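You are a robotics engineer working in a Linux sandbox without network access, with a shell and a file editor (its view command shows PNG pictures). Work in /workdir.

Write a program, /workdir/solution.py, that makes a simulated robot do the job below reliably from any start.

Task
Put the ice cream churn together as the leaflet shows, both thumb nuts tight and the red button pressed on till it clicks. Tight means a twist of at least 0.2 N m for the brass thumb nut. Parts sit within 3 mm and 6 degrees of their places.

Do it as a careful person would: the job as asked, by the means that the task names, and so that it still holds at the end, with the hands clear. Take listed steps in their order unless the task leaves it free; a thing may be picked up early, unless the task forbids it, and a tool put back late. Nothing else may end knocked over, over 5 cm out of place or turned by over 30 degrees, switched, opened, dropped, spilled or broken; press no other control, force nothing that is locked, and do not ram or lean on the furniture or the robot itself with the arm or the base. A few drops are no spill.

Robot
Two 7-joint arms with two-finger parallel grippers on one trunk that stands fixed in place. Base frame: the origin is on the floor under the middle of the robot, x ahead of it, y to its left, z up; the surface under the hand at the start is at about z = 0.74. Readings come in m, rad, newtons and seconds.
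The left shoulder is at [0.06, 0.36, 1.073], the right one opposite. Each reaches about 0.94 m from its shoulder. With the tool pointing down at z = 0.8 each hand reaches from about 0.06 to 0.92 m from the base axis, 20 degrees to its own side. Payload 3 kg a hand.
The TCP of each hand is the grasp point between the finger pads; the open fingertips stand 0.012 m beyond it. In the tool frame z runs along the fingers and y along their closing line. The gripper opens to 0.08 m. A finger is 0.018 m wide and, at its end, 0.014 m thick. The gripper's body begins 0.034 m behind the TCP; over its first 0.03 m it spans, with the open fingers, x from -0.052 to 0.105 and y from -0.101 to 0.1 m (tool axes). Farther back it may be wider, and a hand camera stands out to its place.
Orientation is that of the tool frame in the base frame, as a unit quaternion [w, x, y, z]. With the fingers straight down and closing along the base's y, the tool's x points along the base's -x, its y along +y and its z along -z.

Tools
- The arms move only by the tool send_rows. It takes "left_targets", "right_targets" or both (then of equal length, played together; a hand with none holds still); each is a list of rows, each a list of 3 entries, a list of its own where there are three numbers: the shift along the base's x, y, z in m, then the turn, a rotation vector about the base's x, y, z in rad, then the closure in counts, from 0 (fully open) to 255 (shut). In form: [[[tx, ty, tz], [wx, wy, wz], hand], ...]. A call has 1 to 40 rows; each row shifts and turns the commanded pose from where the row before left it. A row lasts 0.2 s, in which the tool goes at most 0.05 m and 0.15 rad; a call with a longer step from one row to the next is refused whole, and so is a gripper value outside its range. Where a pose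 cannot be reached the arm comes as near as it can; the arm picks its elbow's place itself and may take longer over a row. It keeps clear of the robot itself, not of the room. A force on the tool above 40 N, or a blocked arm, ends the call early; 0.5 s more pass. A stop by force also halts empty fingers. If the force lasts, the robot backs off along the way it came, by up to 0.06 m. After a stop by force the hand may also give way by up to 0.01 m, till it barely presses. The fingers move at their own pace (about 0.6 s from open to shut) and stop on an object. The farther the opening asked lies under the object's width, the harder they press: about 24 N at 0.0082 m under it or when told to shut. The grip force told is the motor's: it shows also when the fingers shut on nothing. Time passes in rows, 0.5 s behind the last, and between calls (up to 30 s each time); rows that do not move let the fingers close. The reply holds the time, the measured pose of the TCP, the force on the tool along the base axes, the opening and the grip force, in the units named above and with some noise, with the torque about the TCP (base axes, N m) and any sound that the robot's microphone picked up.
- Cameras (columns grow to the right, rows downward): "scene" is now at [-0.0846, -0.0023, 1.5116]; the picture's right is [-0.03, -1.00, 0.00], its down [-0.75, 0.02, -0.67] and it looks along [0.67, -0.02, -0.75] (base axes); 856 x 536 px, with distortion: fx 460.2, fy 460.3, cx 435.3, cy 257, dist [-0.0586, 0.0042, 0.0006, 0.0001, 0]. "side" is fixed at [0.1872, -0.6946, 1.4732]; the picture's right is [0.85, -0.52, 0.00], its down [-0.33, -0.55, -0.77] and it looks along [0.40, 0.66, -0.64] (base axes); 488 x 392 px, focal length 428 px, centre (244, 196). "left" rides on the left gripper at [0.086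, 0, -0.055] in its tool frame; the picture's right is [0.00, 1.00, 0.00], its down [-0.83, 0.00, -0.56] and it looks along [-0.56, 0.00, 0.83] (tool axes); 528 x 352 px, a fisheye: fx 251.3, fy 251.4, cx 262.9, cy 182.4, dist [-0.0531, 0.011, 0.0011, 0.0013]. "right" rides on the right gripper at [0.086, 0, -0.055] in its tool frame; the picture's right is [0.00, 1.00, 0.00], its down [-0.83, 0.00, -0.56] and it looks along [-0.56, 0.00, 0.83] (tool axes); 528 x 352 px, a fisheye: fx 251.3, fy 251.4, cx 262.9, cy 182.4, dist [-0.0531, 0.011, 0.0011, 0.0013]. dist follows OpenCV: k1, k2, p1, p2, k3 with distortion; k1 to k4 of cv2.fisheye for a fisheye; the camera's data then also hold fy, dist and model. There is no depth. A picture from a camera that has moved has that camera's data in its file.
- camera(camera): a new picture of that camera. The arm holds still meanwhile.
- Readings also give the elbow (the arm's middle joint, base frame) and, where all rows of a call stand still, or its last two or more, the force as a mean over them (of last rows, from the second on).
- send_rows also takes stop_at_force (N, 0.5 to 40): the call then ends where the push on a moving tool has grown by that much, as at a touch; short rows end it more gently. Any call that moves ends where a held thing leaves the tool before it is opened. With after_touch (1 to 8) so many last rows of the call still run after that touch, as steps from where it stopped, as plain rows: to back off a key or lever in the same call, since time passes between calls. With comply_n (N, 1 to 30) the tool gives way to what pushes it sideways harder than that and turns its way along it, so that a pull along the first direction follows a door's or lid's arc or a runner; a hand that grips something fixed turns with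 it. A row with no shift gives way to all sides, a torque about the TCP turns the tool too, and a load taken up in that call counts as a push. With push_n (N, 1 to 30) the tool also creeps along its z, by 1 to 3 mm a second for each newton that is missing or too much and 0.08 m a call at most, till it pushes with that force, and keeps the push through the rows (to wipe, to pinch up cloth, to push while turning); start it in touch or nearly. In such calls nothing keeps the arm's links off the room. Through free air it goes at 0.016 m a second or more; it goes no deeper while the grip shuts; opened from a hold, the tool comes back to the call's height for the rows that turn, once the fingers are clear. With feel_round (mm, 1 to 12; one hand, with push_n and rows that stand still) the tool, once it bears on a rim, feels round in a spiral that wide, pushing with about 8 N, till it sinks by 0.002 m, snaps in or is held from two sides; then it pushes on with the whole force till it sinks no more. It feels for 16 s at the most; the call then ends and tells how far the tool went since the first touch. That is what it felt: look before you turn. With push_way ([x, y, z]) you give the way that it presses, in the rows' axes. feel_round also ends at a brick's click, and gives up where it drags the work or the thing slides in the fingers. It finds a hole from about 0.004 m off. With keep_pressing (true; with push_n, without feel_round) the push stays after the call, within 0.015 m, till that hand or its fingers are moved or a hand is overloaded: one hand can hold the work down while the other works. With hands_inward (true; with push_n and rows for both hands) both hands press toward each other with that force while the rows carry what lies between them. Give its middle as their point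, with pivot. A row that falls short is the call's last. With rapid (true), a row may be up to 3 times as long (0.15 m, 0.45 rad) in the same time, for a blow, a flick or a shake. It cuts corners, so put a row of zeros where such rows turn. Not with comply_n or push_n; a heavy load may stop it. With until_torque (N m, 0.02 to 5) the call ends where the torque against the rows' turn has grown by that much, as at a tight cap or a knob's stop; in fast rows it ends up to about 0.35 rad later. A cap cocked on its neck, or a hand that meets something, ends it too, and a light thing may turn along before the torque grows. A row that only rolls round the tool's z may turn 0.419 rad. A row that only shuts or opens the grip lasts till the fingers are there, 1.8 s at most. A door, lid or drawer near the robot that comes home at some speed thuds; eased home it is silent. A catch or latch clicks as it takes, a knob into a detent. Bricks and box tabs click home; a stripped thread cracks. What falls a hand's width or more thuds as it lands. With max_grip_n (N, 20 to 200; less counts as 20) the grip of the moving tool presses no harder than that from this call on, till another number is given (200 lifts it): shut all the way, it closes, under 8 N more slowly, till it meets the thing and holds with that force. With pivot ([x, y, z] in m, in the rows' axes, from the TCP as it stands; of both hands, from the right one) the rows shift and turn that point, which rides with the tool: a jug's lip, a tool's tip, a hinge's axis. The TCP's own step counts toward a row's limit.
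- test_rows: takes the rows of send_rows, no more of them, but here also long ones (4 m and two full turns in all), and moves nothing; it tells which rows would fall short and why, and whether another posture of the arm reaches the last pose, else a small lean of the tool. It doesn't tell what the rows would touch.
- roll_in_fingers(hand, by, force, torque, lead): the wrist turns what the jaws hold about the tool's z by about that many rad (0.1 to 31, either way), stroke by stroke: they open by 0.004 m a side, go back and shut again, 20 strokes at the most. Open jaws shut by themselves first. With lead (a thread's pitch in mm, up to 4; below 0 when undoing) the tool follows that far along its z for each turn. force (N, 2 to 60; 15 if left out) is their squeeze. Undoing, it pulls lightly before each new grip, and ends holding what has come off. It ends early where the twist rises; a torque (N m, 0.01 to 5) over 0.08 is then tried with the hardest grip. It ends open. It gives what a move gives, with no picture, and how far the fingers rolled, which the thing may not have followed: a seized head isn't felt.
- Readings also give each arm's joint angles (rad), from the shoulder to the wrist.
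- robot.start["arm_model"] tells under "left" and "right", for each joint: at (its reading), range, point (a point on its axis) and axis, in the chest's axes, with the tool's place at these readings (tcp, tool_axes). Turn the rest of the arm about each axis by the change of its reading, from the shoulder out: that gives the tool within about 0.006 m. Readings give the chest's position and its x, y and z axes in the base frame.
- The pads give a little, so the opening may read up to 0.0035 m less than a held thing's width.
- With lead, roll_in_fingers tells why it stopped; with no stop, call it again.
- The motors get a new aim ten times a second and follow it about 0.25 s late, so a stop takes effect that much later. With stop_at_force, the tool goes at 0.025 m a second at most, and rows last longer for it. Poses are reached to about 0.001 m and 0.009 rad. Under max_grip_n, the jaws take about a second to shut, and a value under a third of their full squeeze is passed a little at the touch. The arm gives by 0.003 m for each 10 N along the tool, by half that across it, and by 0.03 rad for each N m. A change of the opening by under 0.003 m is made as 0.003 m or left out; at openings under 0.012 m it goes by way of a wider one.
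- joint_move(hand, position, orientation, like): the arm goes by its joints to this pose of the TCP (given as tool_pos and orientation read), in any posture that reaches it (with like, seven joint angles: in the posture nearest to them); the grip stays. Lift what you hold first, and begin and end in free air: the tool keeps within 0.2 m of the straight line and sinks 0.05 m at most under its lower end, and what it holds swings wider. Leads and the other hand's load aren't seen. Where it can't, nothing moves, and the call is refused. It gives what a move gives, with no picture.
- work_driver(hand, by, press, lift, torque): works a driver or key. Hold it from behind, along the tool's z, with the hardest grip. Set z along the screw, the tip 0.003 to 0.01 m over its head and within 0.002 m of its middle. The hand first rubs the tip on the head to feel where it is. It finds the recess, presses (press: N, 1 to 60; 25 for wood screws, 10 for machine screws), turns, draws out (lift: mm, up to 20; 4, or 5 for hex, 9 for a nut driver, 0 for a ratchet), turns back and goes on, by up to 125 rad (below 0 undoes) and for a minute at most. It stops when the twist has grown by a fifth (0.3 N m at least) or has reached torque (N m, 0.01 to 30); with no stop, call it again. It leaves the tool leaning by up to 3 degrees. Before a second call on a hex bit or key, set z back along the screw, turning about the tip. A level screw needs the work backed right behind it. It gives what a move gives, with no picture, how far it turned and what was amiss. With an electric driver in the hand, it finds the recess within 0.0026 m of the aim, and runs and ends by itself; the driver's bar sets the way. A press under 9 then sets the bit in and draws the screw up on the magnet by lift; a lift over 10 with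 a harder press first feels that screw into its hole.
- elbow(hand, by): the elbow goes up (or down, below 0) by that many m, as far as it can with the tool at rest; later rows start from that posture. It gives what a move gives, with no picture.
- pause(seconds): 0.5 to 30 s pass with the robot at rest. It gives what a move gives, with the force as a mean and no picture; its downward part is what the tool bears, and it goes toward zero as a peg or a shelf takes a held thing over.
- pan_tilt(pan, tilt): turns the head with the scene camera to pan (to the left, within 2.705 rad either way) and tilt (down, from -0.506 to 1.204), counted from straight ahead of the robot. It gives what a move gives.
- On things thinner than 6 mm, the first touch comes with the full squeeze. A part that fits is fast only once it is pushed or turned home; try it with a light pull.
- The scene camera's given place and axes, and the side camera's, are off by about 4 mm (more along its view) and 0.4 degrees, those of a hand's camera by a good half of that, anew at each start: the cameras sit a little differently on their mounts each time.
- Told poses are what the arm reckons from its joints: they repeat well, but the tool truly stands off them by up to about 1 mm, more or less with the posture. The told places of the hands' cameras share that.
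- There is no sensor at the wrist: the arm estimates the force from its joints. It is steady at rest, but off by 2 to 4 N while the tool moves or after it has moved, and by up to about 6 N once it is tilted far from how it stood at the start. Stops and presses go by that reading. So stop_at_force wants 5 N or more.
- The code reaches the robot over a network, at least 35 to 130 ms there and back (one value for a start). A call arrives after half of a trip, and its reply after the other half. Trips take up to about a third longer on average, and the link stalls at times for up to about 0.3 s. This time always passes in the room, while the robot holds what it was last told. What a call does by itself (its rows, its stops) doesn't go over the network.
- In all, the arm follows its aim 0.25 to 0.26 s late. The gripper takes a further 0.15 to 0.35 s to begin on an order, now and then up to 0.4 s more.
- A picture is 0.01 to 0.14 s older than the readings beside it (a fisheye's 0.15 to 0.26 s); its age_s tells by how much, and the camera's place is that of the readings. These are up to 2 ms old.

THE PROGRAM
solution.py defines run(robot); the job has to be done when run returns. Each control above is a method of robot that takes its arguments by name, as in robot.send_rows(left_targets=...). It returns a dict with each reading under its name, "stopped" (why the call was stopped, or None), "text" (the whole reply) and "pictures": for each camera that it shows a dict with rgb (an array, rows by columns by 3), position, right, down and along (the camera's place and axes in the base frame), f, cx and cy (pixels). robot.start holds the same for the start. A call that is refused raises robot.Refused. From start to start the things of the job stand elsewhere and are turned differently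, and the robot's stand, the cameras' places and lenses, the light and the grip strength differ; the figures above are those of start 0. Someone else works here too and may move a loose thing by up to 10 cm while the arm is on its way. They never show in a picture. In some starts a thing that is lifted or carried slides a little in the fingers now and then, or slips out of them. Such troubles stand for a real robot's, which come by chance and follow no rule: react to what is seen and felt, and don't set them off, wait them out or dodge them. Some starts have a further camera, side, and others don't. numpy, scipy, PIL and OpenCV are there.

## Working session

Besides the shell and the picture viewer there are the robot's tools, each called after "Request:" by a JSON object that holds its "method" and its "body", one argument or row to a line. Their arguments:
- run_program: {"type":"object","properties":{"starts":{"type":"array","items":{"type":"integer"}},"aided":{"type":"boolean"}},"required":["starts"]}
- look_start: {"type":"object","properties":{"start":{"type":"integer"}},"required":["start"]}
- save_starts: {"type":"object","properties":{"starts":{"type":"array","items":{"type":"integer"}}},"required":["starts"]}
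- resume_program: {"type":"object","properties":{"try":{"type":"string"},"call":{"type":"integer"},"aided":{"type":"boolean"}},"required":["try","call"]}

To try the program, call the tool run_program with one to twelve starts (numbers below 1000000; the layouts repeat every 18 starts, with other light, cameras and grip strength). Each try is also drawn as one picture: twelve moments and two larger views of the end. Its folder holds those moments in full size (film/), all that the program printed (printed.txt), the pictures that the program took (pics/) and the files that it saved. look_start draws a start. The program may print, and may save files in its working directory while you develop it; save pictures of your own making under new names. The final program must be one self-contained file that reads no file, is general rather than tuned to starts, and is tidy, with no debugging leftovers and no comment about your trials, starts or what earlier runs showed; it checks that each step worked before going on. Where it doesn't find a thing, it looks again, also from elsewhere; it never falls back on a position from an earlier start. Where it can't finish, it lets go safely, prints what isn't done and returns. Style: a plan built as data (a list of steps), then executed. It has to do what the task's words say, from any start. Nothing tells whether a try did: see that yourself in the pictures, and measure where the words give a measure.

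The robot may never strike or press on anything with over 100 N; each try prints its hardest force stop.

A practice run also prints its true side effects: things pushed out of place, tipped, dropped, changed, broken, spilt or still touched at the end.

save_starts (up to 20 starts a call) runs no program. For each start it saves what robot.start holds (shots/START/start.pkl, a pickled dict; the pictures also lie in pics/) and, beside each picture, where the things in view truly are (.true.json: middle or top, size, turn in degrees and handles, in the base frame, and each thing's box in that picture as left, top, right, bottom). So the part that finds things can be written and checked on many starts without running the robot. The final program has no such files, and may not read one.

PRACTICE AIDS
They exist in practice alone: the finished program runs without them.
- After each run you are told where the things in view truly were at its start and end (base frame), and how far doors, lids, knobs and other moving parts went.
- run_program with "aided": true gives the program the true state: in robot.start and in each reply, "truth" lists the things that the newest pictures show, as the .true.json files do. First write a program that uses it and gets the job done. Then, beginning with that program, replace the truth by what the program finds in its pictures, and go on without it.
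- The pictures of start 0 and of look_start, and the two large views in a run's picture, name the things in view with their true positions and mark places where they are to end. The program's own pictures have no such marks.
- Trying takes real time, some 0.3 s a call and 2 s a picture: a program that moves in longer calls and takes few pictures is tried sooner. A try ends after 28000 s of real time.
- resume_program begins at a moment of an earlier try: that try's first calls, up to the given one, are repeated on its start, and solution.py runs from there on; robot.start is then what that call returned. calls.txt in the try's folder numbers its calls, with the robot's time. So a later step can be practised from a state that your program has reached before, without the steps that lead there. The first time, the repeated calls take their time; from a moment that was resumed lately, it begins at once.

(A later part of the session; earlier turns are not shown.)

```bash
cd /workdir; cat src/a_geometry.py src/b_parts.py src/b_parts2.py
```

```text
"""Assembles the hand-crank ice cream churn in the order that its leaflet shows."""
import itertools
from dataclasses import dataclass, field

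import cv2
import numpy as np
from scipy.spatial import Delaunay, cKDTree
from scipy.spatial.transform import Rotation

MM = 0.001
TABLE_Z = 0.74
UP = np.array([0.0, 0.0, 1.0])
DOWN = np.diag([-1.0, 1.0, -1.0])  # the tool with its fingers straight down


# ---------------------------------------------------------------- poses

def pose(position=(0, 0, 0), rotation=np.eye(3)):
    frame = np.eye(4)
    frame[:3, :3], frame[:3, 3] = rotation, position
    return frame


def rot(x=0.0, y=0.0, z=0.0):
    return cv2.Rodrigues(np.array([x, y, z], float))[0]


def rotvec(rotation):
    return Rotation.from_matrix(rotation[:3, :3]).as_rotvec()


def inv(frame):
    return pose(-frame[:3, :3].T @ frame[:3, 3], frame[:3, :3].T)


def apply(frame, points):
    return np.asarray(points) @ frame[:3, :3].T + frame[:3, 3]


def shifted(frame, shift):
    return pose(frame[:3, 3] + shift, frame[:3, :3])


def at_height(frame, height):
    return shifted(frame, (height - frame[2, 3]) * UP)


def apart(a, b):
    """The level distance between two points or poses."""
    return np.linalg.norm(np.subtract(*(p[:2, 3] if np.ndim(p) == 2 else p[:2] for p in (a, b))))


def unit(vectors):
    return vectors / (np.linalg.norm(vectors, axis=-1, keepdims=True) + 1e-12)


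def wrap(angle, period=2 * np.pi):
    return (angle + period / 2) % period - period / 2


def yaw_of(frame):
    return np.arctan2(frame[1, 0], frame[0, 0])


def tilt_of(frame):
    return np.arccos(np.clip(frame[2, 2], -1, 1))


def upright(frame):
    return pose(frame[:3, 3], rot(z=yaw_of(frame)))


def untwisted(frame, like, period):
    """The frame turned about its own z, as far as a thing's symmetry allows, to lie most like another."""
    relative = frame[:3, :3].T @ like[:3, :3]
    twist = np.arctan2(relative[1, 0] - relative[0, 1], relative[0, 0] + relative[1, 1])
    return frame @ pose(rotation=rot(z=twist - wrap(twist, period) if period else twist))


# ---------------------------------------------------------------- solid models

NOTHING, RED, BLUE, BRASS, WOOD, LINING, BLACK, WHITE, PALE, STEEL, SHINY, HOLE, UNKNOWN = range(13)


def ring(radius, x=0.0, sides=24):
    """A polygon that follows a circle as closely as it can."""
    angles = (np.arange(sides) + 0.5) * 2 * np.pi / sides
    radius = radius * (1 + (np.pi / sides) ** 2 / 3)
    return np.column_stack([x + radius * np.cos(angles), radius * np.sin(angles)])


def rect(x0, x1, y0, y1):
    return np.array([[x1, y0], [x1, y1], [x0, y1], [x0, y0]], float)


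def oblong(x0, radius0, x1, radius1):
    near, far = ring(radius0, x0, 16), ring(radius1, x1, 16)
    return np.vstack([far[:4], near[4:12], far[12:]])


class Loft:
    """A convex block between two level outlines, given in mm. Its weight says how much its edges count."""

    def __init__(self, colour, z0, z1, low, high=None, top=None, weight=1.0):
        n = len(low)
        self.weights = np.full(3 * n, weight)
        high = low if high is None else high
        low, high = (np.column_stack([p, np.full(n, z)]) * MM for p, z in ((low, z0), (high, z1)))
        normals = np.vstack([unit(np.cross(np.roll(low, -1, 0) - low, high - low)), -UP, UP])
        self.planes = np.column_stack([normals, -np.sum(normals * np.vstack([low, low[0], high[0]]), 1)])
        self.colours = np.array([colour] * (n + 1) + [top or colour])
        self.corners = np.vstack([low, high])
        self.starts = np.vstack([low, high, low])
        self.ends = np.vstack([np.roll(low, -1, 0), np.roll(high, -1, 0), high])
        side = np.arange(n)
        self.faces = np.column_stack([np.tile(side, 3), np.r_[[n] * n, [n + 1] * n, np.roll(side, 1)]])

    def wall(self, spacing):
        """Points spread over the sides."""
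        def spread(a, b):
            return np.linspace(a, b, 2 + int(np.linalg.norm(b - a, axis=-1).max() / spacing))

        n = len(self.corners) // 2
        columns = np.vstack([spread(self.starts[[k, n + k]], self.ends[[k, n + k]])[:-1] for k in range(n)])
        return spread(columns[:, 0], columns[:, 1]).reshape(-1, 3)

    def span(self, origin, rays):
        """Where rays enter and leave the block, and the colour at each end."""
        slope = rays @ self.planes[:, :3].T.astype(np.float32) + np.float32(1e-12)
        reach = -(self.planes @ np.append(origin, 1)).astype(np.float32) / slope
        entries, exits = np.where(slope < 0, reach, -np.inf), np.where(slope < 0, np.inf, reach)
        first, last, each = entries.argmax(1), exits.argmin(1), np.arange(len(rays))
        return entries[each, first], exits[each, last], self.colours[first], self.colours[last]


class Shape:
    """A rigid thing made of lofts; a pair of lofts is a block and its bore."""

    def __init__(self, *solids, spacing=5 * MM):
        self.solids = [s if isinstance(s, tuple) else (s, None) for s in solids]
        lofts = [(loft, loft is bore) for block, bore in self.solids for loft in (block, bore) if loft]
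        self.starts = np.vstack([loft.starts for loft, _ in lofts])
        self.ends = np.vstack([loft.ends for loft, _ in lofts])
        self.sides = np.vstack([loft.planes[loft.faces] for loft, _ in lofts])
        self.hollow = np.concatenate([[is_bore] * len(loft.starts) for loft, is_bore in lofts])
        self.sharp = np.sum(self.sides[:, 0, :3] * self.sides[:, 1, :3], 1) < 0.6
        self.weights = np.concatenate([loft.weights for loft, _ in lofts])
        self.corners = np.vstack([block.corners for block, _ in self.solids])
        self.cloud = np.vstack([loft.corners if is_bore else loft.wall(spacing) for loft, is_bore in lofts])
        self.centre = (self.corners.min(0) + self.corners.max(0)) / 2
        self.radius = np.linalg.norm(self.corners - self.centre, axis=1).max()

    def cast(self, origin, rays):
        depth, colour = np.full(len(rays), np.inf), np.full(len(rays), NOTHING)
        rays = rays.astype(np.float32)
        for block, bore in self.solids:
            near, far, shade, _ = block.span(origin, rays)
            if bore:
                start, end, _, lining = bore.span(origin, rays)
                inside = (start < near + 1e-5) & (near < end)
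                near, shade = np.where(inside, end, near), np.where(inside, lining, shade)
            hit = (near > 0) & (near < far - 1e-5) & (near < depth)
            depth[hit], colour[hit] = near[hit], shade[hit]
        return depth, colour

    def height_in(self, frame):
        """How far its lowest point is over the table."""
        return apply(frame, self.corners)[:, 2].min() - TABLE_Z

    def grounded(self, frame):
        return shifted(frame, -self.height_in(frame) * UP)

    def edges_from(self, eye, count):
        """Points spread over the outlines and creases as the eye sees them, with their tangents."""
        facing = self.sides @ np.append(eye, 1) > 0
        outer = (facing[:, 0] != facing[:, 1]) | (self.sharp & facing[:, 0])
        shown = np.where(self.hollow, self.sharp, outer)
        starts, spans = self.starts[shown], (self.ends - self.starts)[shown]
        sizes = self.weights[shown] * np.linalg.norm(spans, axis=1) / np.linalg.norm(starts - eye, axis=1)
        along = (np.arange(count) + 0.5) * sizes.sum() / count
        edge = np.searchsorted(np.cumsum(sizes), along)
        share = 1 - (np.cumsum(sizes)[edge] - along) / sizes[edge]
        return starts[edge] + share[:, None] * spans[edge], unit(spans[edge])


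def cast(bodies, origin, rays):
    """Depth and colour of the first of the (shape, pose) bodies that each ray meets."""
    depth, colour = np.full(len(rays), np.inf), np.full(len(rays), NOTHING)
    for shape, frame in bodies:
        towards = apply(frame, shape.centre) - origin
        near = np.flatnonzero(towards @ towards - (rays @ towards) ** 2 < shape.radius ** 2)
        if len(near):
            found, shade = shape.cast(apply(inv(frame), origin), rays[near] @ frame[:3, :3])
            first = found < depth[near]
            depth[near[first]], colour[near[first]] = found[first], shade[first]
    return depth, colour


# ---------------------------------------------------------------- the churn and its surroundings (mm)

STUD_X = 94


def tube(colour, z0, z1, radius, bore, sides=24, top=None):
    return Loft(colour, z0, z1, ring(radius, 0, sides), top=top), Loft(HOLE, z0, z1, ring(bore, 0, sides))


def ear(side):
    stud = ring(2.9, side * STUD_X, 12)
    return [Loft(RED, 115, 125.8, rect(*sorted((side * 79, side * 105.7)), -12.4, 12.4), weight=3),
            Loft(STEEL, 125.8, 148, stud, weight=3),
            Loft(STEEL, 148, 150, stud, ring(2, side * STUD_X, 12), weight=2)]


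def pail_shape():
    return Shape((Loft(WOOD, 0, 126, ring(70.3, 0, 40), ring(81.7, 0, 40)),
                  Loft(LINING, 12, 126, ring(62.5, 0, 40), ring(73, 0, 40))),
                 (Loft(LINING, 12, 24, ring(50.5, 0, 32), top=SHINY), Loft(LINING, 12, 24, ring(45.8, 0, 32))),
                 *ear(1), *ear(-1))


def paddle_shape():
    solids = [Loft(PALE, 0, 133, ring(6.1, 0, 12), weight=2), Loft(PALE, 133, 154, rect(-4, 4, -4, 4), weight=3),
              Loft(PALE, 154, 162.5, ring(3.05, 0, 12), weight=3)]
    for z0, z1, start, end in ((0, 9, -38.5, 38.5), (61.8, 69.6, -38.5, 38.5), (9, 61.8, 31.3, 38.5),
                               (9, 61.8, -38.5, -31.3), (31.5, 38.5, -22, 22)):
        solids += [Loft(PALE, z0, z1, rect(start, end, -1.9, 1.9)), Loft(PALE, z0, z1, rect(-1.9, 1.9, start, end))]
    return Shape(*solids)


def bridge_shape():
    arms = [(Loft(RED, 0, 7.6, oblong(x0, 12.2, x1, 12.2)), Loft(HOLE, 0, 7.6, ring(3.6, hole, 12)))
            for x0, x1, hole in ((20, 94.6, STUD_X), (-94.6, -20, -STUD_X))]
    hub = Loft(RED, 7.6, 25.4, ring(22.5), ring(19.9)), Loft(HOLE, 7.6, 25.4, ring(7))
    return Shape(*arms, tube(RED, 0, 7.6, 28, 7), hub)


def crank_shape():
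    square = rect(-4.6, 4.6, -4.6, 4.6)
    return Shape((Loft(BLACK, 0, 15.5, ring(12.9)), Loft(HOLE, 0, 15.5, square, weight=2)),
                 (Loft(BLACK, 0, 6.7, oblong(0, 12.8, 60.2, 8.8)), Loft(HOLE, 0, 6.7, square)),
                 Loft(WOOD, 6.7, 29.2, ring(6.5, 60.2, 16), ring(10.3, 60.2, 16)),
                 Loft(WOOD, 29.2, 42, ring(10.3, 60.2, 16), ring(9.5, 60.2, 16)))


def nut_shape():
    angles = np.arange(8) * np.pi / 4
    lobes = 13.4 * np.column_stack([np.cos(angles), np.sin(angles)])
    return Shape(tube(BRASS, 0, 5.7, 7, 3.1, 12),
                 (Loft(BRASS, 5.7, 15.2, lobes), Loft(HOLE, 5.7, 15.2, ring(3.1, 0, 12), weight=2)))


def finger_shape(side):
    def section(half_width, inner, outer):
        return rect(-half_width, half_width, *sorted((side * inner, side * outer)))

    plate, root = section(8.75, 9.83, 15.05), section(10.5, 17.4, 27.08)
    return Shape(Loft(BLACK, -5.3, 9.2, section(8.75, 0.45, 9.83)), Loft(WHITE, -4.6, 9.2, plate),
                 Loft(WHITE, -24.8, -4.6, root, plate), Loft(UNKNOWN, -34, -22.8, section(11, 5, 28)))


PAIL = pail_shape()
CAN = Shape((Loft(STEEL, 0, 88.5, ring(42.5, 0, 32), ring(42.8, 0, 32), top=SHINY),
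             Loft(STEEL, 2, 88.5, ring(40.7, 0, 32))))
PADDLE = paddle_shape()
LID = Shape(tube(BLUE, 0, 7, 39.5, 6.7, 32), tube(BLUE, 7, 11, 45, 6.7, 32), tube(BLUE, 11, 28.2, 13.8, 6.7))
BRIDGE = bridge_shape()
NUT = nut_shape()
CRANK = crank_shape()
BUTTON = Shape((Loft(RED, 0, 13, ring(9.8)), Loft(HOLE, 0, 10, ring(3.5, 0, 12))),
               Loft(RED, 13, 15.5, ring(9.8), ring(5.5)))
LEAFLET = Shape(Loft(PALE, 0, 265, rect(-96, -92, -210, 210), rect(39, 43, -210, 210)), spacing=16 * MM)
CARTON = Shape(Loft(BLUE, 0, 180, rect(-35, 35, -60, 60)), spacing=12 * MM)
FINGERS = {side: finger_shape(side) for side in (1, -1)}
PALM = Shape(Loft(UNKNOWN, -105, -33, rect(-21, 21, -102, 102)), spacing=0.05)



ANY_TURN = tuple(range(0, 360, 15))


@dataclass
class Grip:
    """A place where the fingers can take a thing (mm)."""
    middle: tuple
    width: float
    standoff: float          # of the TCP from the middle
    spins: tuple = ANY_TURN  # turns of the hand about the thing's axis (degrees)
    aside: float = 0         # of the pads from the middle, where they pinch a wall


@dataclass
class Grasp:
    frame: np.ndarray  # the tool in the thing's frame
    width: float

    @property
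    def gape(self):
        """The opening with which the fingers come to the thing."""
        return self.width + 24 * MM


@dataclass
class Kind:
    shape: Shape
    colour: int
    period: float      # the turn after which it looks the same; 0 where turns are not told apart
    sure: float        # share of its edges that a picture has to show
    grips: tuple = ()  # the first one serves to put it on
    falls: tuple = ()  # the ways it can lie, as turns about z, then y, then x (degrees)

    def rests(self, fallen):
        """Poses in which it rests on the table, each with the turn after which it looks the same."""
        turns = Rotation.from_euler("zyx", [(0, 0, 0), *(self.falls if fallen else ())], degrees=True).as_matrix()
        return [(self.shape.grounded(pose(rotation=turn)), self.period if abs(turn[2, 2]) > 0.999 else 2 * np.pi)
                for turn in turns]

    def grasps(self, pitches=(0,), spins=None, grips=None):
        """The tool pitches about the fingers' closing line."""
        grasps = [Grasp(pose(np.array(grip.middle) * MM, rot(z=spin) @ rot(y=pitch) @ DOWN)
                        @ pose(np.array([0, aside, -grip.standoff - 2.5 * abs(np.sin(2 * pitch))]) * MM),
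                        grip.width * MM)
                  for pitch in np.radians(pitches) for grip in self.grips[:grips]
                  for aside in {grip.aside, -grip.aside} for spin in np.radians(spins or grip.spins)]
        return [grasp for grasp in grasps if box_clearance(HAND_BOXES, grasp.frame, self.shape.cloud) > 2 * MM]


KINDS = {
    "leaflet": Kind(LEAFLET, PALE, 0, 0.4),
    "carton": Kind(CARTON, BLUE, 0, 0.35),
    "pail": Kind(PAIL, WOOD, np.pi, 0.5, tuple(Grip((x, 0, 120), 25, 7, (0, 180)) for x in (STUD_X, -STUD_X))),
    "can": Kind(CAN, STEEL, 0, 0.65, (Grip((0, 0, 84), 3.6, 8, aside=41.7),), ((0, 0, 90),)),
    "paddle": Kind(PADDLE, PALE, np.pi / 2, 0.6,
                   (Grip((0, 0, 143.5), 8, 3, (0, 90, 180, 270)), Grip((0, 0, 122), 12, 2, (45, 135, 225, 315))),
                   ((45, 0, 90),)),
    "lid": Kind(LID, BLUE, 0, 0.6, (Grip((0, 0, 19), 27.5, 7.5),), ((0, 0, 180), (0, 0, 151))),
    "bridge": Kind(BRIDGE, RED, np.pi, 0.6, (Grip((0, 0, 17), 43.5, 6),), ((0, 0, 180), (0, 12, 180), (0, 0, 108))),
    "nut": Kind(NUT, BRASS, np.pi / 4, 0.6, (Grip((0, 0, 10.5), 26, 6.5),), ((0, 0, 180), (15, 0, 90))),
    "crank": Kind(CRANK, BLACK, 2 * np.pi, 0.68, (Grip((0, 0, 8), 25, 6.5, (0, 180)), Grip((60, 0, 33), 20, 3)),
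                  ((4, 0, 90), (-4, 0, -90), (0, 25, 180))),
    "button": Kind(BUTTON, RED, 0, 0.7, (Grip((0, 0, 8), 19.5, 7),), ((0, 0, 180), (0, 0, 90))),
}
```

```bash
cd /workdir; cat src/c_vision.py src/d_arm.py
```

```text
# ---------------------------------------------------------------- seeing

HUES = np.radians([[2, 12], [-143, 18], [49, 15], [27, 9]]).astype(np.float32)  # middle and width
LOOKS = np.zeros((UNKNOWN + 1, 5))  # for each colour: red, blue, brass, wood, lightness
LOOKS[[RED, BLUE, BRASS, WOOD, LINING], [0, 1, 2, 3, 3]] = 1
LOOKS[[HOLE, BLACK, LINING, PALE, SHINY, WHITE], 4] = -2, -1, -0.1, 0.28, 0.6, 1


def tints(rgb):
    """How red, blue, brassy and wooden each pixel is, from 0 to 1."""
    a, b = rgb[..., 0] - (rgb[..., 1] + rgb[..., 2]) / 2, (rgb[..., 1] - rgb[..., 2]) * 0.866
    vivid = np.clip((np.hypot(a, b) / (rgb.mean(-1) + 10) - 0.1) / 0.25, 0, 1)
    return vivid[..., None] * np.exp(-((np.arctan2(b, a)[..., None] - HUES[:, 0]) / HUES[:, 1]) ** 4)


class View:
    """A picture, the pose of its camera and the bodies that always stand in front of it."""

    def __init__(self, picture, correction=np.eye(4)):
        left, _, right = np.linalg.svd(np.column_stack([picture[k] for k in ("right", "down", "along")]))
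        self.told = pose(picture["position"], left @ right)
        self.frame = self.told @ correction
        self.focal = np.array([picture["f"], picture.get("fy", picture["f"])])
        self.middle = np.array([picture["cx"], picture["cy"]]) - 0.5
        self.fisheye = picture.get("model") == "fisheye"
        self.lens = np.append(np.array(picture.get("dist", [0, 0]))[3 if self.fisheye else 1::-1], 1)
        self.size = np.array(picture["rgb"].shape[1::-1])
        self.screens = []
        rgb = cv2.GaussianBlur(np.asarray(picture["rgb"], np.float32), (0, 0), 0.6)
        sample = rgb[::6, ::6].reshape(-1, 3)
        sample = sample[(sample.min(1) > 0.7 * sample.max(1) + 4) & (sample.max(1) < 240)]
        self.rgb = rgb / np.median(sample / sample.mean(1, keepdims=True), 0) if len(sample) else rgb

    @property
    def eye(self):
        return self.frame[:3, 3]

    def project(self, points):
        local = apply(inv(self.frame), points)
        off = np.hypot(local[..., 0], local[..., 1]) + 1e-12
        angle = np.arctan2(off, local[..., 2])
        radius = angle if self.fisheye else np.tan(np.minimum(angle, 1.1))
        scale = radius * np.polyval(self.lens, radius ** 2) / off
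        return local[..., :2] * scale[..., None] * self.focal + self.middle

    def on_level(self, pixels, height):
        """Where the rays through these pixels meet a level plane."""
        flat = (np.asarray(pixels, float) - self.middle) / self.focal
        radius = bent = np.linalg.norm(flat, axis=-1, keepdims=True)
        for _ in range(6):
            radius = bent / np.polyval(self.lens, radius ** 2)
        angle = radius if self.fisheye else np.arctan(radius)
        rays = np.concatenate([unit(flat) * np.sin(angle), np.cos(angle)], -1) @ self.frame[:3, :3].T
        return self.eye + rays * (height - self.eye[2]) / np.minimum(rays[..., 2:], -0.01)

    def shows(self, pixels):
        inside = np.all((pixels > 4) & (pixels < self.size - 5), axis=-1)
        if self.fisheye:
            inside &= np.linalg.norm(pixels - self.size / 2, axis=-1) < self.size[0] / 2 - 10
        return inside

    def maps(self, grain):
        """Tints, lightness against the surroundings and edge direction, at a coarser grain."""
        rgb = cv2.resize(self.rgb, None, fx=1 / grain, fy=1 / grain, interpolation=cv2.INTER_AREA)
        grey = rgb.mean(2) + 6
        around = cv2.resize(cv2.medianBlur(np.minimum(grey[::4, ::4], 255).astype(np.uint8), 17), grey.shape[::-1])
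        dx, dy = (cv2.Sobel(rgb, cv2.CV_32F, *way) / (8 * grey[..., None]) for way in ((1, 0), (0, 1)))
        xx, yy, xy = (cv2.GaussianBlur((p * q).sum(2), (0, 0), 0.8) for p, q in ((dx, dx), (dy, dy), (dx, dy)))
        energy = xx + yy + 0.002
        return np.stack([*np.moveaxis(tints(rgb), 2, 0), np.tanh(np.log(grey / around) / 0.35),
                         (xx - yy) / energy, 2 * xy / energy])


@dataclass
class Outline:
    """The visible edges of a shape in a picture."""
    points: np.ndarray    # in the shape's frame
    pixels: np.ndarray
    normals: np.ndarray
    contrast: np.ndarray  # the expected change of LOOKS along the normal
    seen: float           # share of the shape's outline that nothing else hides


def outline(view, shape, frame, others=(), most=1000):
    size = shape.radius * view.focal[0] / np.linalg.norm(frame[:3, 3] - view.eye)
    local, tangents = shape.edges_from(apply(inv(frame), view.eye), int(min(most, 30 + 10 * size)))
    points, tangents = apply(frame, local), tangents @ frame[:3, :3].T
    distance, rays = np.linalg.norm(points - view.eye, axis=1), unit(points - view.eye)
    across = np.cross(tangents, rays)
    aside = unit(across) * 1.2 / view.focal[0]
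    fan = np.vstack([rays, unit(rays + aside), unit(rays - aside)])
    depth, colour = (a.reshape(3, -1) for a in cast([(shape, frame)], view.eye, fan))
    own = (depth[0] > distance - 0.4 * MM) & (colour[1] != colour[2]) & (np.linalg.norm(across, axis=1) > 0.3)
    other_depth, other_colour = (a.reshape(3, -1) for a in cast([*others, *view.screens], view.eye, fan))
    colour = np.where(other_depth < depth, np.where(colour == HOLE, UNKNOWN, other_colour), colour)
    pixels, ahead, beside = view.project(np.stack([points, points + 0.1 * MM * tangents, points + 0.1 * aside]))
    normals = unit(ahead - pixels) @ [[0, 1], [-1, 0]]
    normals *= np.sign(np.sum(normals * (beside - pixels), 1))[:, None]
    keep = own & (other_depth[0] > distance - 0.4 * MM) & view.shows(pixels)
    keep &= (colour[1] != colour[2]) & (colour[1:].max(0) < UNKNOWN)
    contrast = np.clip(LOOKS[colour[1]] - LOOKS[colour[2]], -1, 1)
    return Outline(local[keep], pixels[keep], normals[keep], contrast[keep], keep.sum() / max(own.sum(), 1))


def match(view, edges, reach):
    """For each edge point: the offset along its normal to the likeliest edge in the picture, and its weight."""
    steps = np.arange(-reach - 2, reach + 2.1, 0.5)
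    grid = edges.pixels[:, None] + edges.normals[:, None] * steps[:, None]
    along = (edges.normals @ [[0, 1], [-1, 0]])[:, None]
    strip = sum(cv2.remap(view.rgb, (grid + k * along).astype(np.float32), None, cv2.INTER_CUBIC)
                for k in (-1, 0, 1)).clip(0) / 3
    slope = np.linalg.norm(strip[:, 2:] - strip[:, :-2], axis=2)
    before, peak, after = slope[:, 2:-4], slope[:, 3:-3], slope[:, 4:-2]
    looks = np.dstack([tints(strip), np.log(strip.mean(2) + 6)])
    change = looks[:, 8:] - looks[:, :-8]
    change[..., 4] = np.tanh(change[..., 4] / 0.25)
    expected = np.abs(edges.contrast).sum(1, keepdims=True)
    agreement = np.einsum("nsc,nc->ns", change, edges.contrast) / np.maximum(expected, 0.1)
    agreement = np.where(expected < 0.3, 0.7, np.clip(1.6 * agreement, 0, 1))
    steps = steps[4:-4]
    merit = (peak > before) * (peak >= after) * np.sqrt(peak) * agreement * np.exp(-(steps / reach) ** 2)
    best = np.arange(len(merit)), merit.argmax(1)
    bend = np.minimum(before[best] - 2 * peak[best] + after[best], -1e-6)
    weight = (merit[best] > 0) * agreement[best] * np.clip((peak[best] - 2) / 8, 0, 1)
    return np.where(weight > 0, steps[best[1]] + 0.25 * (before[best] - after[best]) / bend, 0), weight


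def align(view, shapes, frames_at, others, slack, reaches):
    """Finds the numbers x for which the shapes, posed by frames_at(x), match the picture.

    slack is how far each number is expected to lie from zero. Also gives the share of edges that were found."""
    x, prior = np.zeros(len(slack)), 1 / np.maximum(slack, 1e-6) ** 2
    for reach in reaches:
        bodies, nudged = list(zip(shapes, frames_at(x))), [frames_at(x + 1e-5 * e) for e in np.eye(len(x))]
        rows = []
        for k, body in enumerate(bodies):
            edges = outline(view, *body, [*others, *bodies[:k], *bodies[k + 1:]])
            if len(edges.points):
                moved = view.project(np.stack([apply(f[k], edges.points) for f in nudged])) - edges.pixels
                rows.append(np.column_stack([*match(view, edges, reach), np.sum(moved * edges.normals, 2).T / 1e-5]))
        if sum(map(len, rows)) < 12:
            return x, 0.0
        rows = np.vstack(rows)
        offset, weight, jacobian, step = rows[:, 0], rows[:, 1], rows[:, 2:], np.zeros(len(x))
        for spread in np.geomspace(reach, max(reach / 4, 0.4), 6):
            weighted = jacobian.T * weight / (1 + ((offset - jacobian @ step) / spread) ** 2)
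            step = np.linalg.solve(weighted @ jacobian + np.diag(prior), weighted @ offset - prior * x)
        x = x + step
    return x, float(np.mean((weight > 0.15) & (np.abs(offset - jacobian @ step) < 1)))


def slack_of(mm, degrees):
    return np.r_[np.array(mm) * MM, np.radians(degrees)]


def nudge(x):
    return pose(x[:3], rot(*x[3:6]))


def fit(view, shape, frame, others, slack, axes=None, reaches=(6, 4, 2.5, 1.5), riders=()):
    """Refines a pose, which may shift and turn by about slack in the given axes. Gives it with its quality.

    riders are (shape, pose) bodies in the shape's frame that move with it."""
    axes = pose(frame[:3, 3]) if axes is None else axes
    shapes, seats = zip((shape, np.eye(4)), *riders)

    def frames_at(x):
        return axes @ nudge(x) @ inv(axes) @ frame @ np.array(seats)

    x, quality = align(view, shapes, frames_at, others, slack, reaches)
    return frames_at(x)[0], quality


def fit_resting(view, shape, frame, others, riders, reaches=(6, 4, 2.5, 1.5)):
    """Refines the pose of a loose thing: perched on something, lying on the table or standing on it."""
    if shape.height_in(frame) > 8 * MM:
        return fit(view, shape, frame, others, slack_of((20, 20, 20), (20, 20, 20)), pose(apply(frame, shape.centre)),
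                   (2 * reaches[0], *reaches))
    slack = slack_of((20, 20, 1), (5, 5, 20))
    if tilt_of(frame) < 0.3:
        frame, slack = shape.grounded(upright(frame)), slack_of((20, 20, 0.5), (0, 0, 20))
    frame, quality = fit(view, shape, frame, others, slack, None, reaches, riders)
    return shape.grounded(frame), quality


def slide_template(maps, edges, grain, window):
    """The best shift of an outline within a window of the maps, in pixels, and its score."""
    expected = np.abs(edges.contrast).sum(1, keepdims=True)
    weights = edges.contrast / np.maximum(expected, 1)
    nx, ny = edges.normals.T
    score = np.zeros((2 * window + 1,) * 2, np.float32)
    for first, side, table in ((0, 1.5, weights), (0, -1.5, -weights), (5, 0, np.c_[nx * nx - ny * ny, 2 * nx * ny])):
        corners = np.rint((edges.pixels + 0.5) / grain - 0.5 + side * edges.normals).astype(int) + 2
        for point, channel in zip(*np.nonzero(np.abs(table) > 0.15)):
            u, v = corners[point]
            score += table[point, channel] * maps[first + channel, v:v + len(score), u:u + len(score)]
    v, u = np.unravel_index(score.argmax(), score.shape)
    return (np.array([u, v]) - window) * grain, score.max() / (2 * len(nx))


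def detect(view, kind, rests, others, riders, allowed, distance):
    """Poses at which a thing of this kind seems to rest in the picture, as (pose, quality), the best first."""
    shape = kind.shape
    scale = view.focal[0] / distance
    grain = max(1.0, shape.radius * scale / 40)
    window = int(view.focal[0] / grain / 16) + 1
    maps = view.maps(grain)
    presence = cv2.blur(np.tensordot(LOOKS[kind.colour], maps[:5], 1), (3, 3)) + (kind.colour in (STEEL, PALE))
    presence = cv2.dilate(presence, np.ones((2 * window + 5,) * 2))
    maps = np.pad(maps, ((0, 0), (window + 2, window + 4), (window + 2, window + 4)))
    cells = np.argwhere(presence[window::2 * window, window::2 * window] > 0.5)[:, ::-1]
    cells = (2 * cells + 1) * window * grain
    trials = []
    for rest, period in rests:
        anchor = apply(rest, shape.cloud.mean(0))
        spread = np.linalg.norm((apply(rest, shape.corners) - anchor)[:, :2], axis=1).max()
        turns = max(1, int(period * max(spread * scale / grain / 5, 3)))
        for cell, spot in zip(cells, view.on_level(cells, anchor[2])):
            if not allowed(spot, 1.5 * window * grain / scale):
                continue
            found = []
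            for yaw in np.arange(turns) * period / turns:
                frame = pose(spot, rot(z=yaw)) @ shifted(rest, -anchor)
                edges = outline(view, shape, frame, most=160)
                if len(edges.points) > 12 and edges.seen > 0.4:
                    shift, score = slide_template(maps, edges, grain, window)
                    found.append((score, shifted(frame, view.on_level(cell + shift, anchor[2]) - spot)))
            trials += sorted(found, key=lambda trial: -trial[0])[:2]
    trials = (frame for _, frame in sorted(trials, key=lambda trial: -trial[0])
              if allowed(frame[:3, 3], 0) and outline(view, shape, frame, others, most=160).seen > 0.5)
    results = [fit_resting(view, shape, frame, others, riders, (4 * grain, 2 * grain, 2, 1.5))
               for frame in itertools.islice(trials, 4 + 2 * len(rests))]
    return sorted(results, key=lambda result: -result[1])

# ---------------------------------------------------------------- the arms

class Mishap(Exception):
    """Something did not go as planned; the step may be tried again."""


class Astray(Mishap):
    """A part has left the fingers and may be anywhere near."""

    def __init__(self, thing, how):
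        super().__init__(f"the {thing.name} {how}")
        self.thing = thing


FULLY_OPEN = 0.08
FINGERTIP = 0.012  # beyond the TCP
CAMERA_MOUNT = pose((0.086, 0, -0.055), rot(y=-0.5959) @ rot(z=np.pi / 2))
UPPER_ARM, FOREARM, WRIST_BACK, WRIST_ASIDE = 0.3266, 0.3928, 0.207, 0.088
ROLL_MIDDLE, ROLL_SPAN = 0.785, 2.7
HAND_BOXES = MM * np.array([  # x, y and z limits in the tool's frame
    [-21, 21, -103, 103, -65, -33], [-30, 30, -104, 104, -150, -65], [-53, -20, -18, 18, -77, -39],
    [73, 107, -14, 14, -80, -45], [25, 85, -7, 7, -96, -62], [-45, 45, -45, 45, -290, -105]])
FINGER_BOXES = MM * np.array([  # y counted from the pad's face
    [-7, 7, 0, 15, 8, 12], [-9, 9, 0, 15, -6, 8], [-10, 10, 9, 19, -12, -4], [-10, 10, 9, 24, -22, -12],
    [-11, 11, 4, 26, -33, -22]])
FOREARM_BOX = MM * np.array([[-60, 390, -120, 120, -62, 62]])
FAR = 0.03  # larger clearances are all alike


def box_clearance(boxes, frame, points):
    local = apply(inv(frame), points)
    local = local[np.all((local > boxes[:, ::2].min(0) - FAR) & (local < boxes[:, 1::2].max(0) + FAR), axis=1)]
    outside = np.maximum(np.maximum(boxes[:, None, ::2] - local, local - boxes[:, None, 1::2]), 0)
    return np.sqrt(np.einsum("bnk,bnk->bn", outside, outside).min(initial=FAR ** 2))


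def hand_boxes(opening):
    finger = FINGER_BOXES + np.array([0, 0, 1, 1, 0, 0]) * opening / 2
    return np.vstack([HAND_BOXES, finger, finger[:, [0, 1, 3, 2, 4, 5]] * [1, 1, -1, -1, 1, 1]])


def backed_off(tool, distance=0.025):
    return tool @ pose(-distance * UP)


def hand_over_table(tool, opening):
    heights = hand_boxes(opening).reshape(-1, 3, 2) * tool[2, :3, None]
    return tool[2, 3] + heights.min(2).sum(1).min() - TABLE_Z


class Arm:
    def __init__(self, robot, name):
        self.robot, self.name = robot, name
        self.side = 1 if name == "left" else -1
        self.shoulder = np.add(robot.start["chest position"], robot.start["arm_model"][name]["point"][0])
        self.home = pose(self.shoulder + (0.3, 0.33 * self.side, 0.1), rot(z=0.3 * self.side) @ DOWN)
        self.reply = robot.start
        self.posture = self.read("joint angles")
        self.aim = self.tool
        self.closure = 0
        self.correction = None  # of the camera on its mount
        self.thing = None       # what the fingers hold
        self.hold = None        # its pose in the tool's frame
        self.width = None       # and its width between the pads

    def read(self, key):
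        return self.reply[f"{self.name}_{key}"]

    @property
    def tool(self):
        return pose(self.read("tool_pos"), Rotation.from_quat(np.roll(self.read("orientation"), -1)).as_matrix())

    @property
    def wound(self):
        return self.lean_and_yaw(self.tool)[2]

    def heard(self, sound):
        return any(line.startswith("heard") and sound in line for line in self.reply["text"].splitlines())

    # -- what the arm can reach

    def lean_and_yaw(self, tool):
        """The tool's lean from straight down, its yaw as the wrist can take it, and how far the wrist is wound."""
        axis = np.cross(-UP, tool[:3, 2])
        lean = unit(axis) * np.arctan2(np.linalg.norm(axis), -tool[2, 2])
        away = tool[:3, 3] - self.shoulder
        middle = np.arctan2(away[1], away[0]) - self.side * ROLL_MIDDLE
        wound = wrap(yaw_of(rot(*lean).T @ tool[:3, :3] @ DOWN) - middle)
        return lean, middle + wound, wound

    def forearm(self, tool):
        """The forearm's frame at the wrist with the elbow up, and how much farther the arm could stretch."""
        back = tool[:3, 3] - WRIST_BACK * tool[:3, 2]
        home = self.shoulder - back
        wrist = back + WRIST_ASIDE * unit(home - (home @ tool[:3, 2]) * tool[:3, 2])
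        span, inward = np.linalg.norm(self.shoulder - wrist), unit(self.shoulder - wrist)
        aside = unit(np.cross(UP, inward))
        bend = np.arccos(np.clip((span ** 2 + FOREARM ** 2 - UPPER_ARM ** 2) / (2 * span * FOREARM), -1, 1))
        axes = np.column_stack([inward, aside, np.cross(inward, aside)]) @ rot(y=-bend)
        return pose(wrist, axes), UPPER_ARM + FOREARM - span

    def drawn_in(self, tool, spare):
        """The pose, moved towards the shoulder on its level as far as it takes to have it in reach."""
        inward = unit((self.shoulder - tool[:3, 3]) * (1, 1, 0))
        return shifted(tool, 1.1 * max(spare - self.forearm(tool)[1], 0) * inward)

    def strain(self, tool):
        """How awkward a pose is for the arm; infinite out of its reach."""
        lean, _, wound = self.lean_and_yaw(tool)
        spare = self.forearm(tool)[1]
        if not 0.008 < spare < 0.48 or abs(wound) > ROLL_SPAN or np.linalg.norm(lean) > 1.1:
            return np.inf
        return 0.004 / spare + 0.3 * (wound / ROLL_SPAN) ** 4 + 2 * np.linalg.norm(lean)

    def clearance(self, tool, opening, points):
        return min(box_clearance(hand_boxes(opening), tool, points),
                   box_clearance(FOREARM_BOX, self.forearm(tool)[0], points))

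    def between(self, start, goal, shift, turn):
        """Poses from start to goal in steps no longer than shift and turn."""
        ends = [np.r_[frame[:3, 3], np.append(*self.lean_and_yaw(frame)[:2])] for frame in (start, goal)]
        change = ends[1] - ends[0]
        count = max(np.linalg.norm(change[:3]) / shift, (np.linalg.norm(change[3:6]) + abs(change[6])) / turn)
        return [pose(x[:3], rot(*x[3:6]) @ rot(z=x[6]) @ DOWN) for x in np.linspace(*ends, int(count) + 2)[1:]]

    def rows_through(self, poses, shift, turn=0.14):
        path = [self.aim]
        for goal in poses:
            path += self.between(path[-1], goal, shift, turn)
        return [[(b[:3, 3] - a[:3, 3]).tolist(), rotvec(b[:3, :3] @ a[:3, :3].T).tolist(), self.closure]
                for a, b in zip(path, path[1:])]

    def can_follow(self, poses):
        try:
            reply = self.robot.test_rows(**{f"{self.name}_targets": self.rows_through(poses, 0.5, 1.0)})
        except self.robot.Refused:
            return False
        return not any("fall short" in key for key in reply)

    # -- moving

    def send(self, rows, **options):
        """Plays the rows and tells why they were stopped, if they were."""
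        for first in range(0, len(rows), 40):
            self.reply = self.robot.send_rows(**{f"{self.name}_targets": rows[first:first + 40]}, **options)
            if self.reply["stopped"]:
                break
        stopped = self.reply["stopped"]
        for shift, turn, _ in rows:
            self.aim = pose(self.aim[:3, 3] + shift, rot(*turn) @ self.aim[:3, :3])
        if stopped:
            self.aim = self.tool
        if self.thing and ("left the tool" in (stopped or "") or not self.grips()):
            thing, self.thing = self.thing, None
            thing.frame = self.tool @ self.hold
            raise Astray(thing, "is not in the fingers")
        return stopped

    def follow(self, poses, shift=0.04):
        """Moves through free air."""
        stopped = self.send(self.rows_through(poses, shift) + self.still(1))
        miss = np.linalg.norm((self.tool - self.aim)[:3, 3])
        if miss > 3 * MM:
            self.aim = self.tool
        if stopped or miss > 10 * MM:
            raise Mishap(f"the {self.name} arm did not get there ({stopped or 'out of reach'})")

    def settle(self, goal, within=0.4 * MM, lever=0.03):
        """Brings the TCP, or the foot of what it holds, exactly to its place at a pose.

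        Each correction rides on a small hop, since the arm ignores short ways. A turn counts as at the lever's end."""
        point = self.hold[:3, 3] if self.thing else np.zeros(3)
        self.follow([goal], 0.01)
        for gain in (1, 0.7, 0.5, 0.5, 0.5):
            shift, turn = apply(goal, point) - apply(self.tool, point), rotvec(goal @ inv(self.tool))[2]
            if np.linalg.norm(np.append(shift * (1, 1, 0.3), turn * lever)) < within:
                break
            aim = pose(self.aim[:3, 3] + gain * shift, rot(z=gain * turn) @ self.aim[:3, :3])
            hop = shifted(aim, 3 * MM * UP) @ pose(rotation=rot(z=0.02 * np.sign(turn)))
            self.follow([hop, hop, aim])

    def lower(self, height, force=7.0, pace=1.5 * MM):
        """Goes down gently to a height or till something bears; gives the height that it came to."""
        aim = self.aim
        if self.send(self.rows_through([shifted(aim, (height - self.tool[2, 3]) * UP)], pace), stop_at_force=force):
            self.aim = at_height(aim, self.tool[2, 3])
        return self.tool[2, 3]

    def roll(self, angle, pace, lead=0.0, **options):
        """Turns the upright hand about its axis, following a thread's lead; gives how far it got."""
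        count, before = int(abs(angle) / pace) + 1, self.wound
        turn = -self.aim[:3, 2] * angle / count
        self.send([[[0, 0, lead * angle / count], turn.tolist(), self.closure]] * count, **options)
        return self.wound - before

    def still(self, count):
        return [[[0, 0, 0], [0, 0, 0], self.closure]] * count

    def open(self, opening):
        closure = int(round(255 * (1 - min(opening / FULLY_OPEN, 1))))
        if closure != self.closure:
            self.closure = closure
            self.send(self.still(1))

    def grips(self):
        return abs(self.read("opening") - self.width) < min(4 * MM, 0.8 * self.width) and self.read("grip_force") > 5

    def straighten(self):
        """Takes up the posture of the start again if the shoulder has wound itself up."""
        if abs(self.read("joint angles")[2] - self.posture[2]) > 1.3:
            self.reply = self.robot.joint_move(hand=self.name, position=self.read("tool_pos"),
                                               orientation=self.read("orientation"), like=self.posture)
            self.aim = self.tool

    # -- looking

    def look(self):
        view = View(self.robot.camera(camera=self.name)["pictures"][self.name])
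        tool = view.told @ inv(CAMERA_MOUNT)
        fingers = [(shape, tool @ pose((0, side * self.read("opening") / 2, 0))) for side, shape in FINGERS.items()]
        if self.correction is None:
            self.correction = self.calibrate(view, fingers)
        view.frame, view.screens = view.told @ self.correction, [*fingers, (PALM, tool)]
        return view

    @staticmethod
    def calibrate(view, fingers):
        """How the camera sits on its mount, from where it sees the fingers."""
        def frames_at(x):
            return [view.told @ inv(nudge(x)) @ inv(view.told) @ frame for _, frame in fingers]

        slack = slack_of((2, 2, 3), (0.1, 0.2, 0.2))
        return nudge(align(view, [shape for shape, _ in fingers], frames_at, (), slack, (12, 8, 4, 2, 1.5))[0])
```

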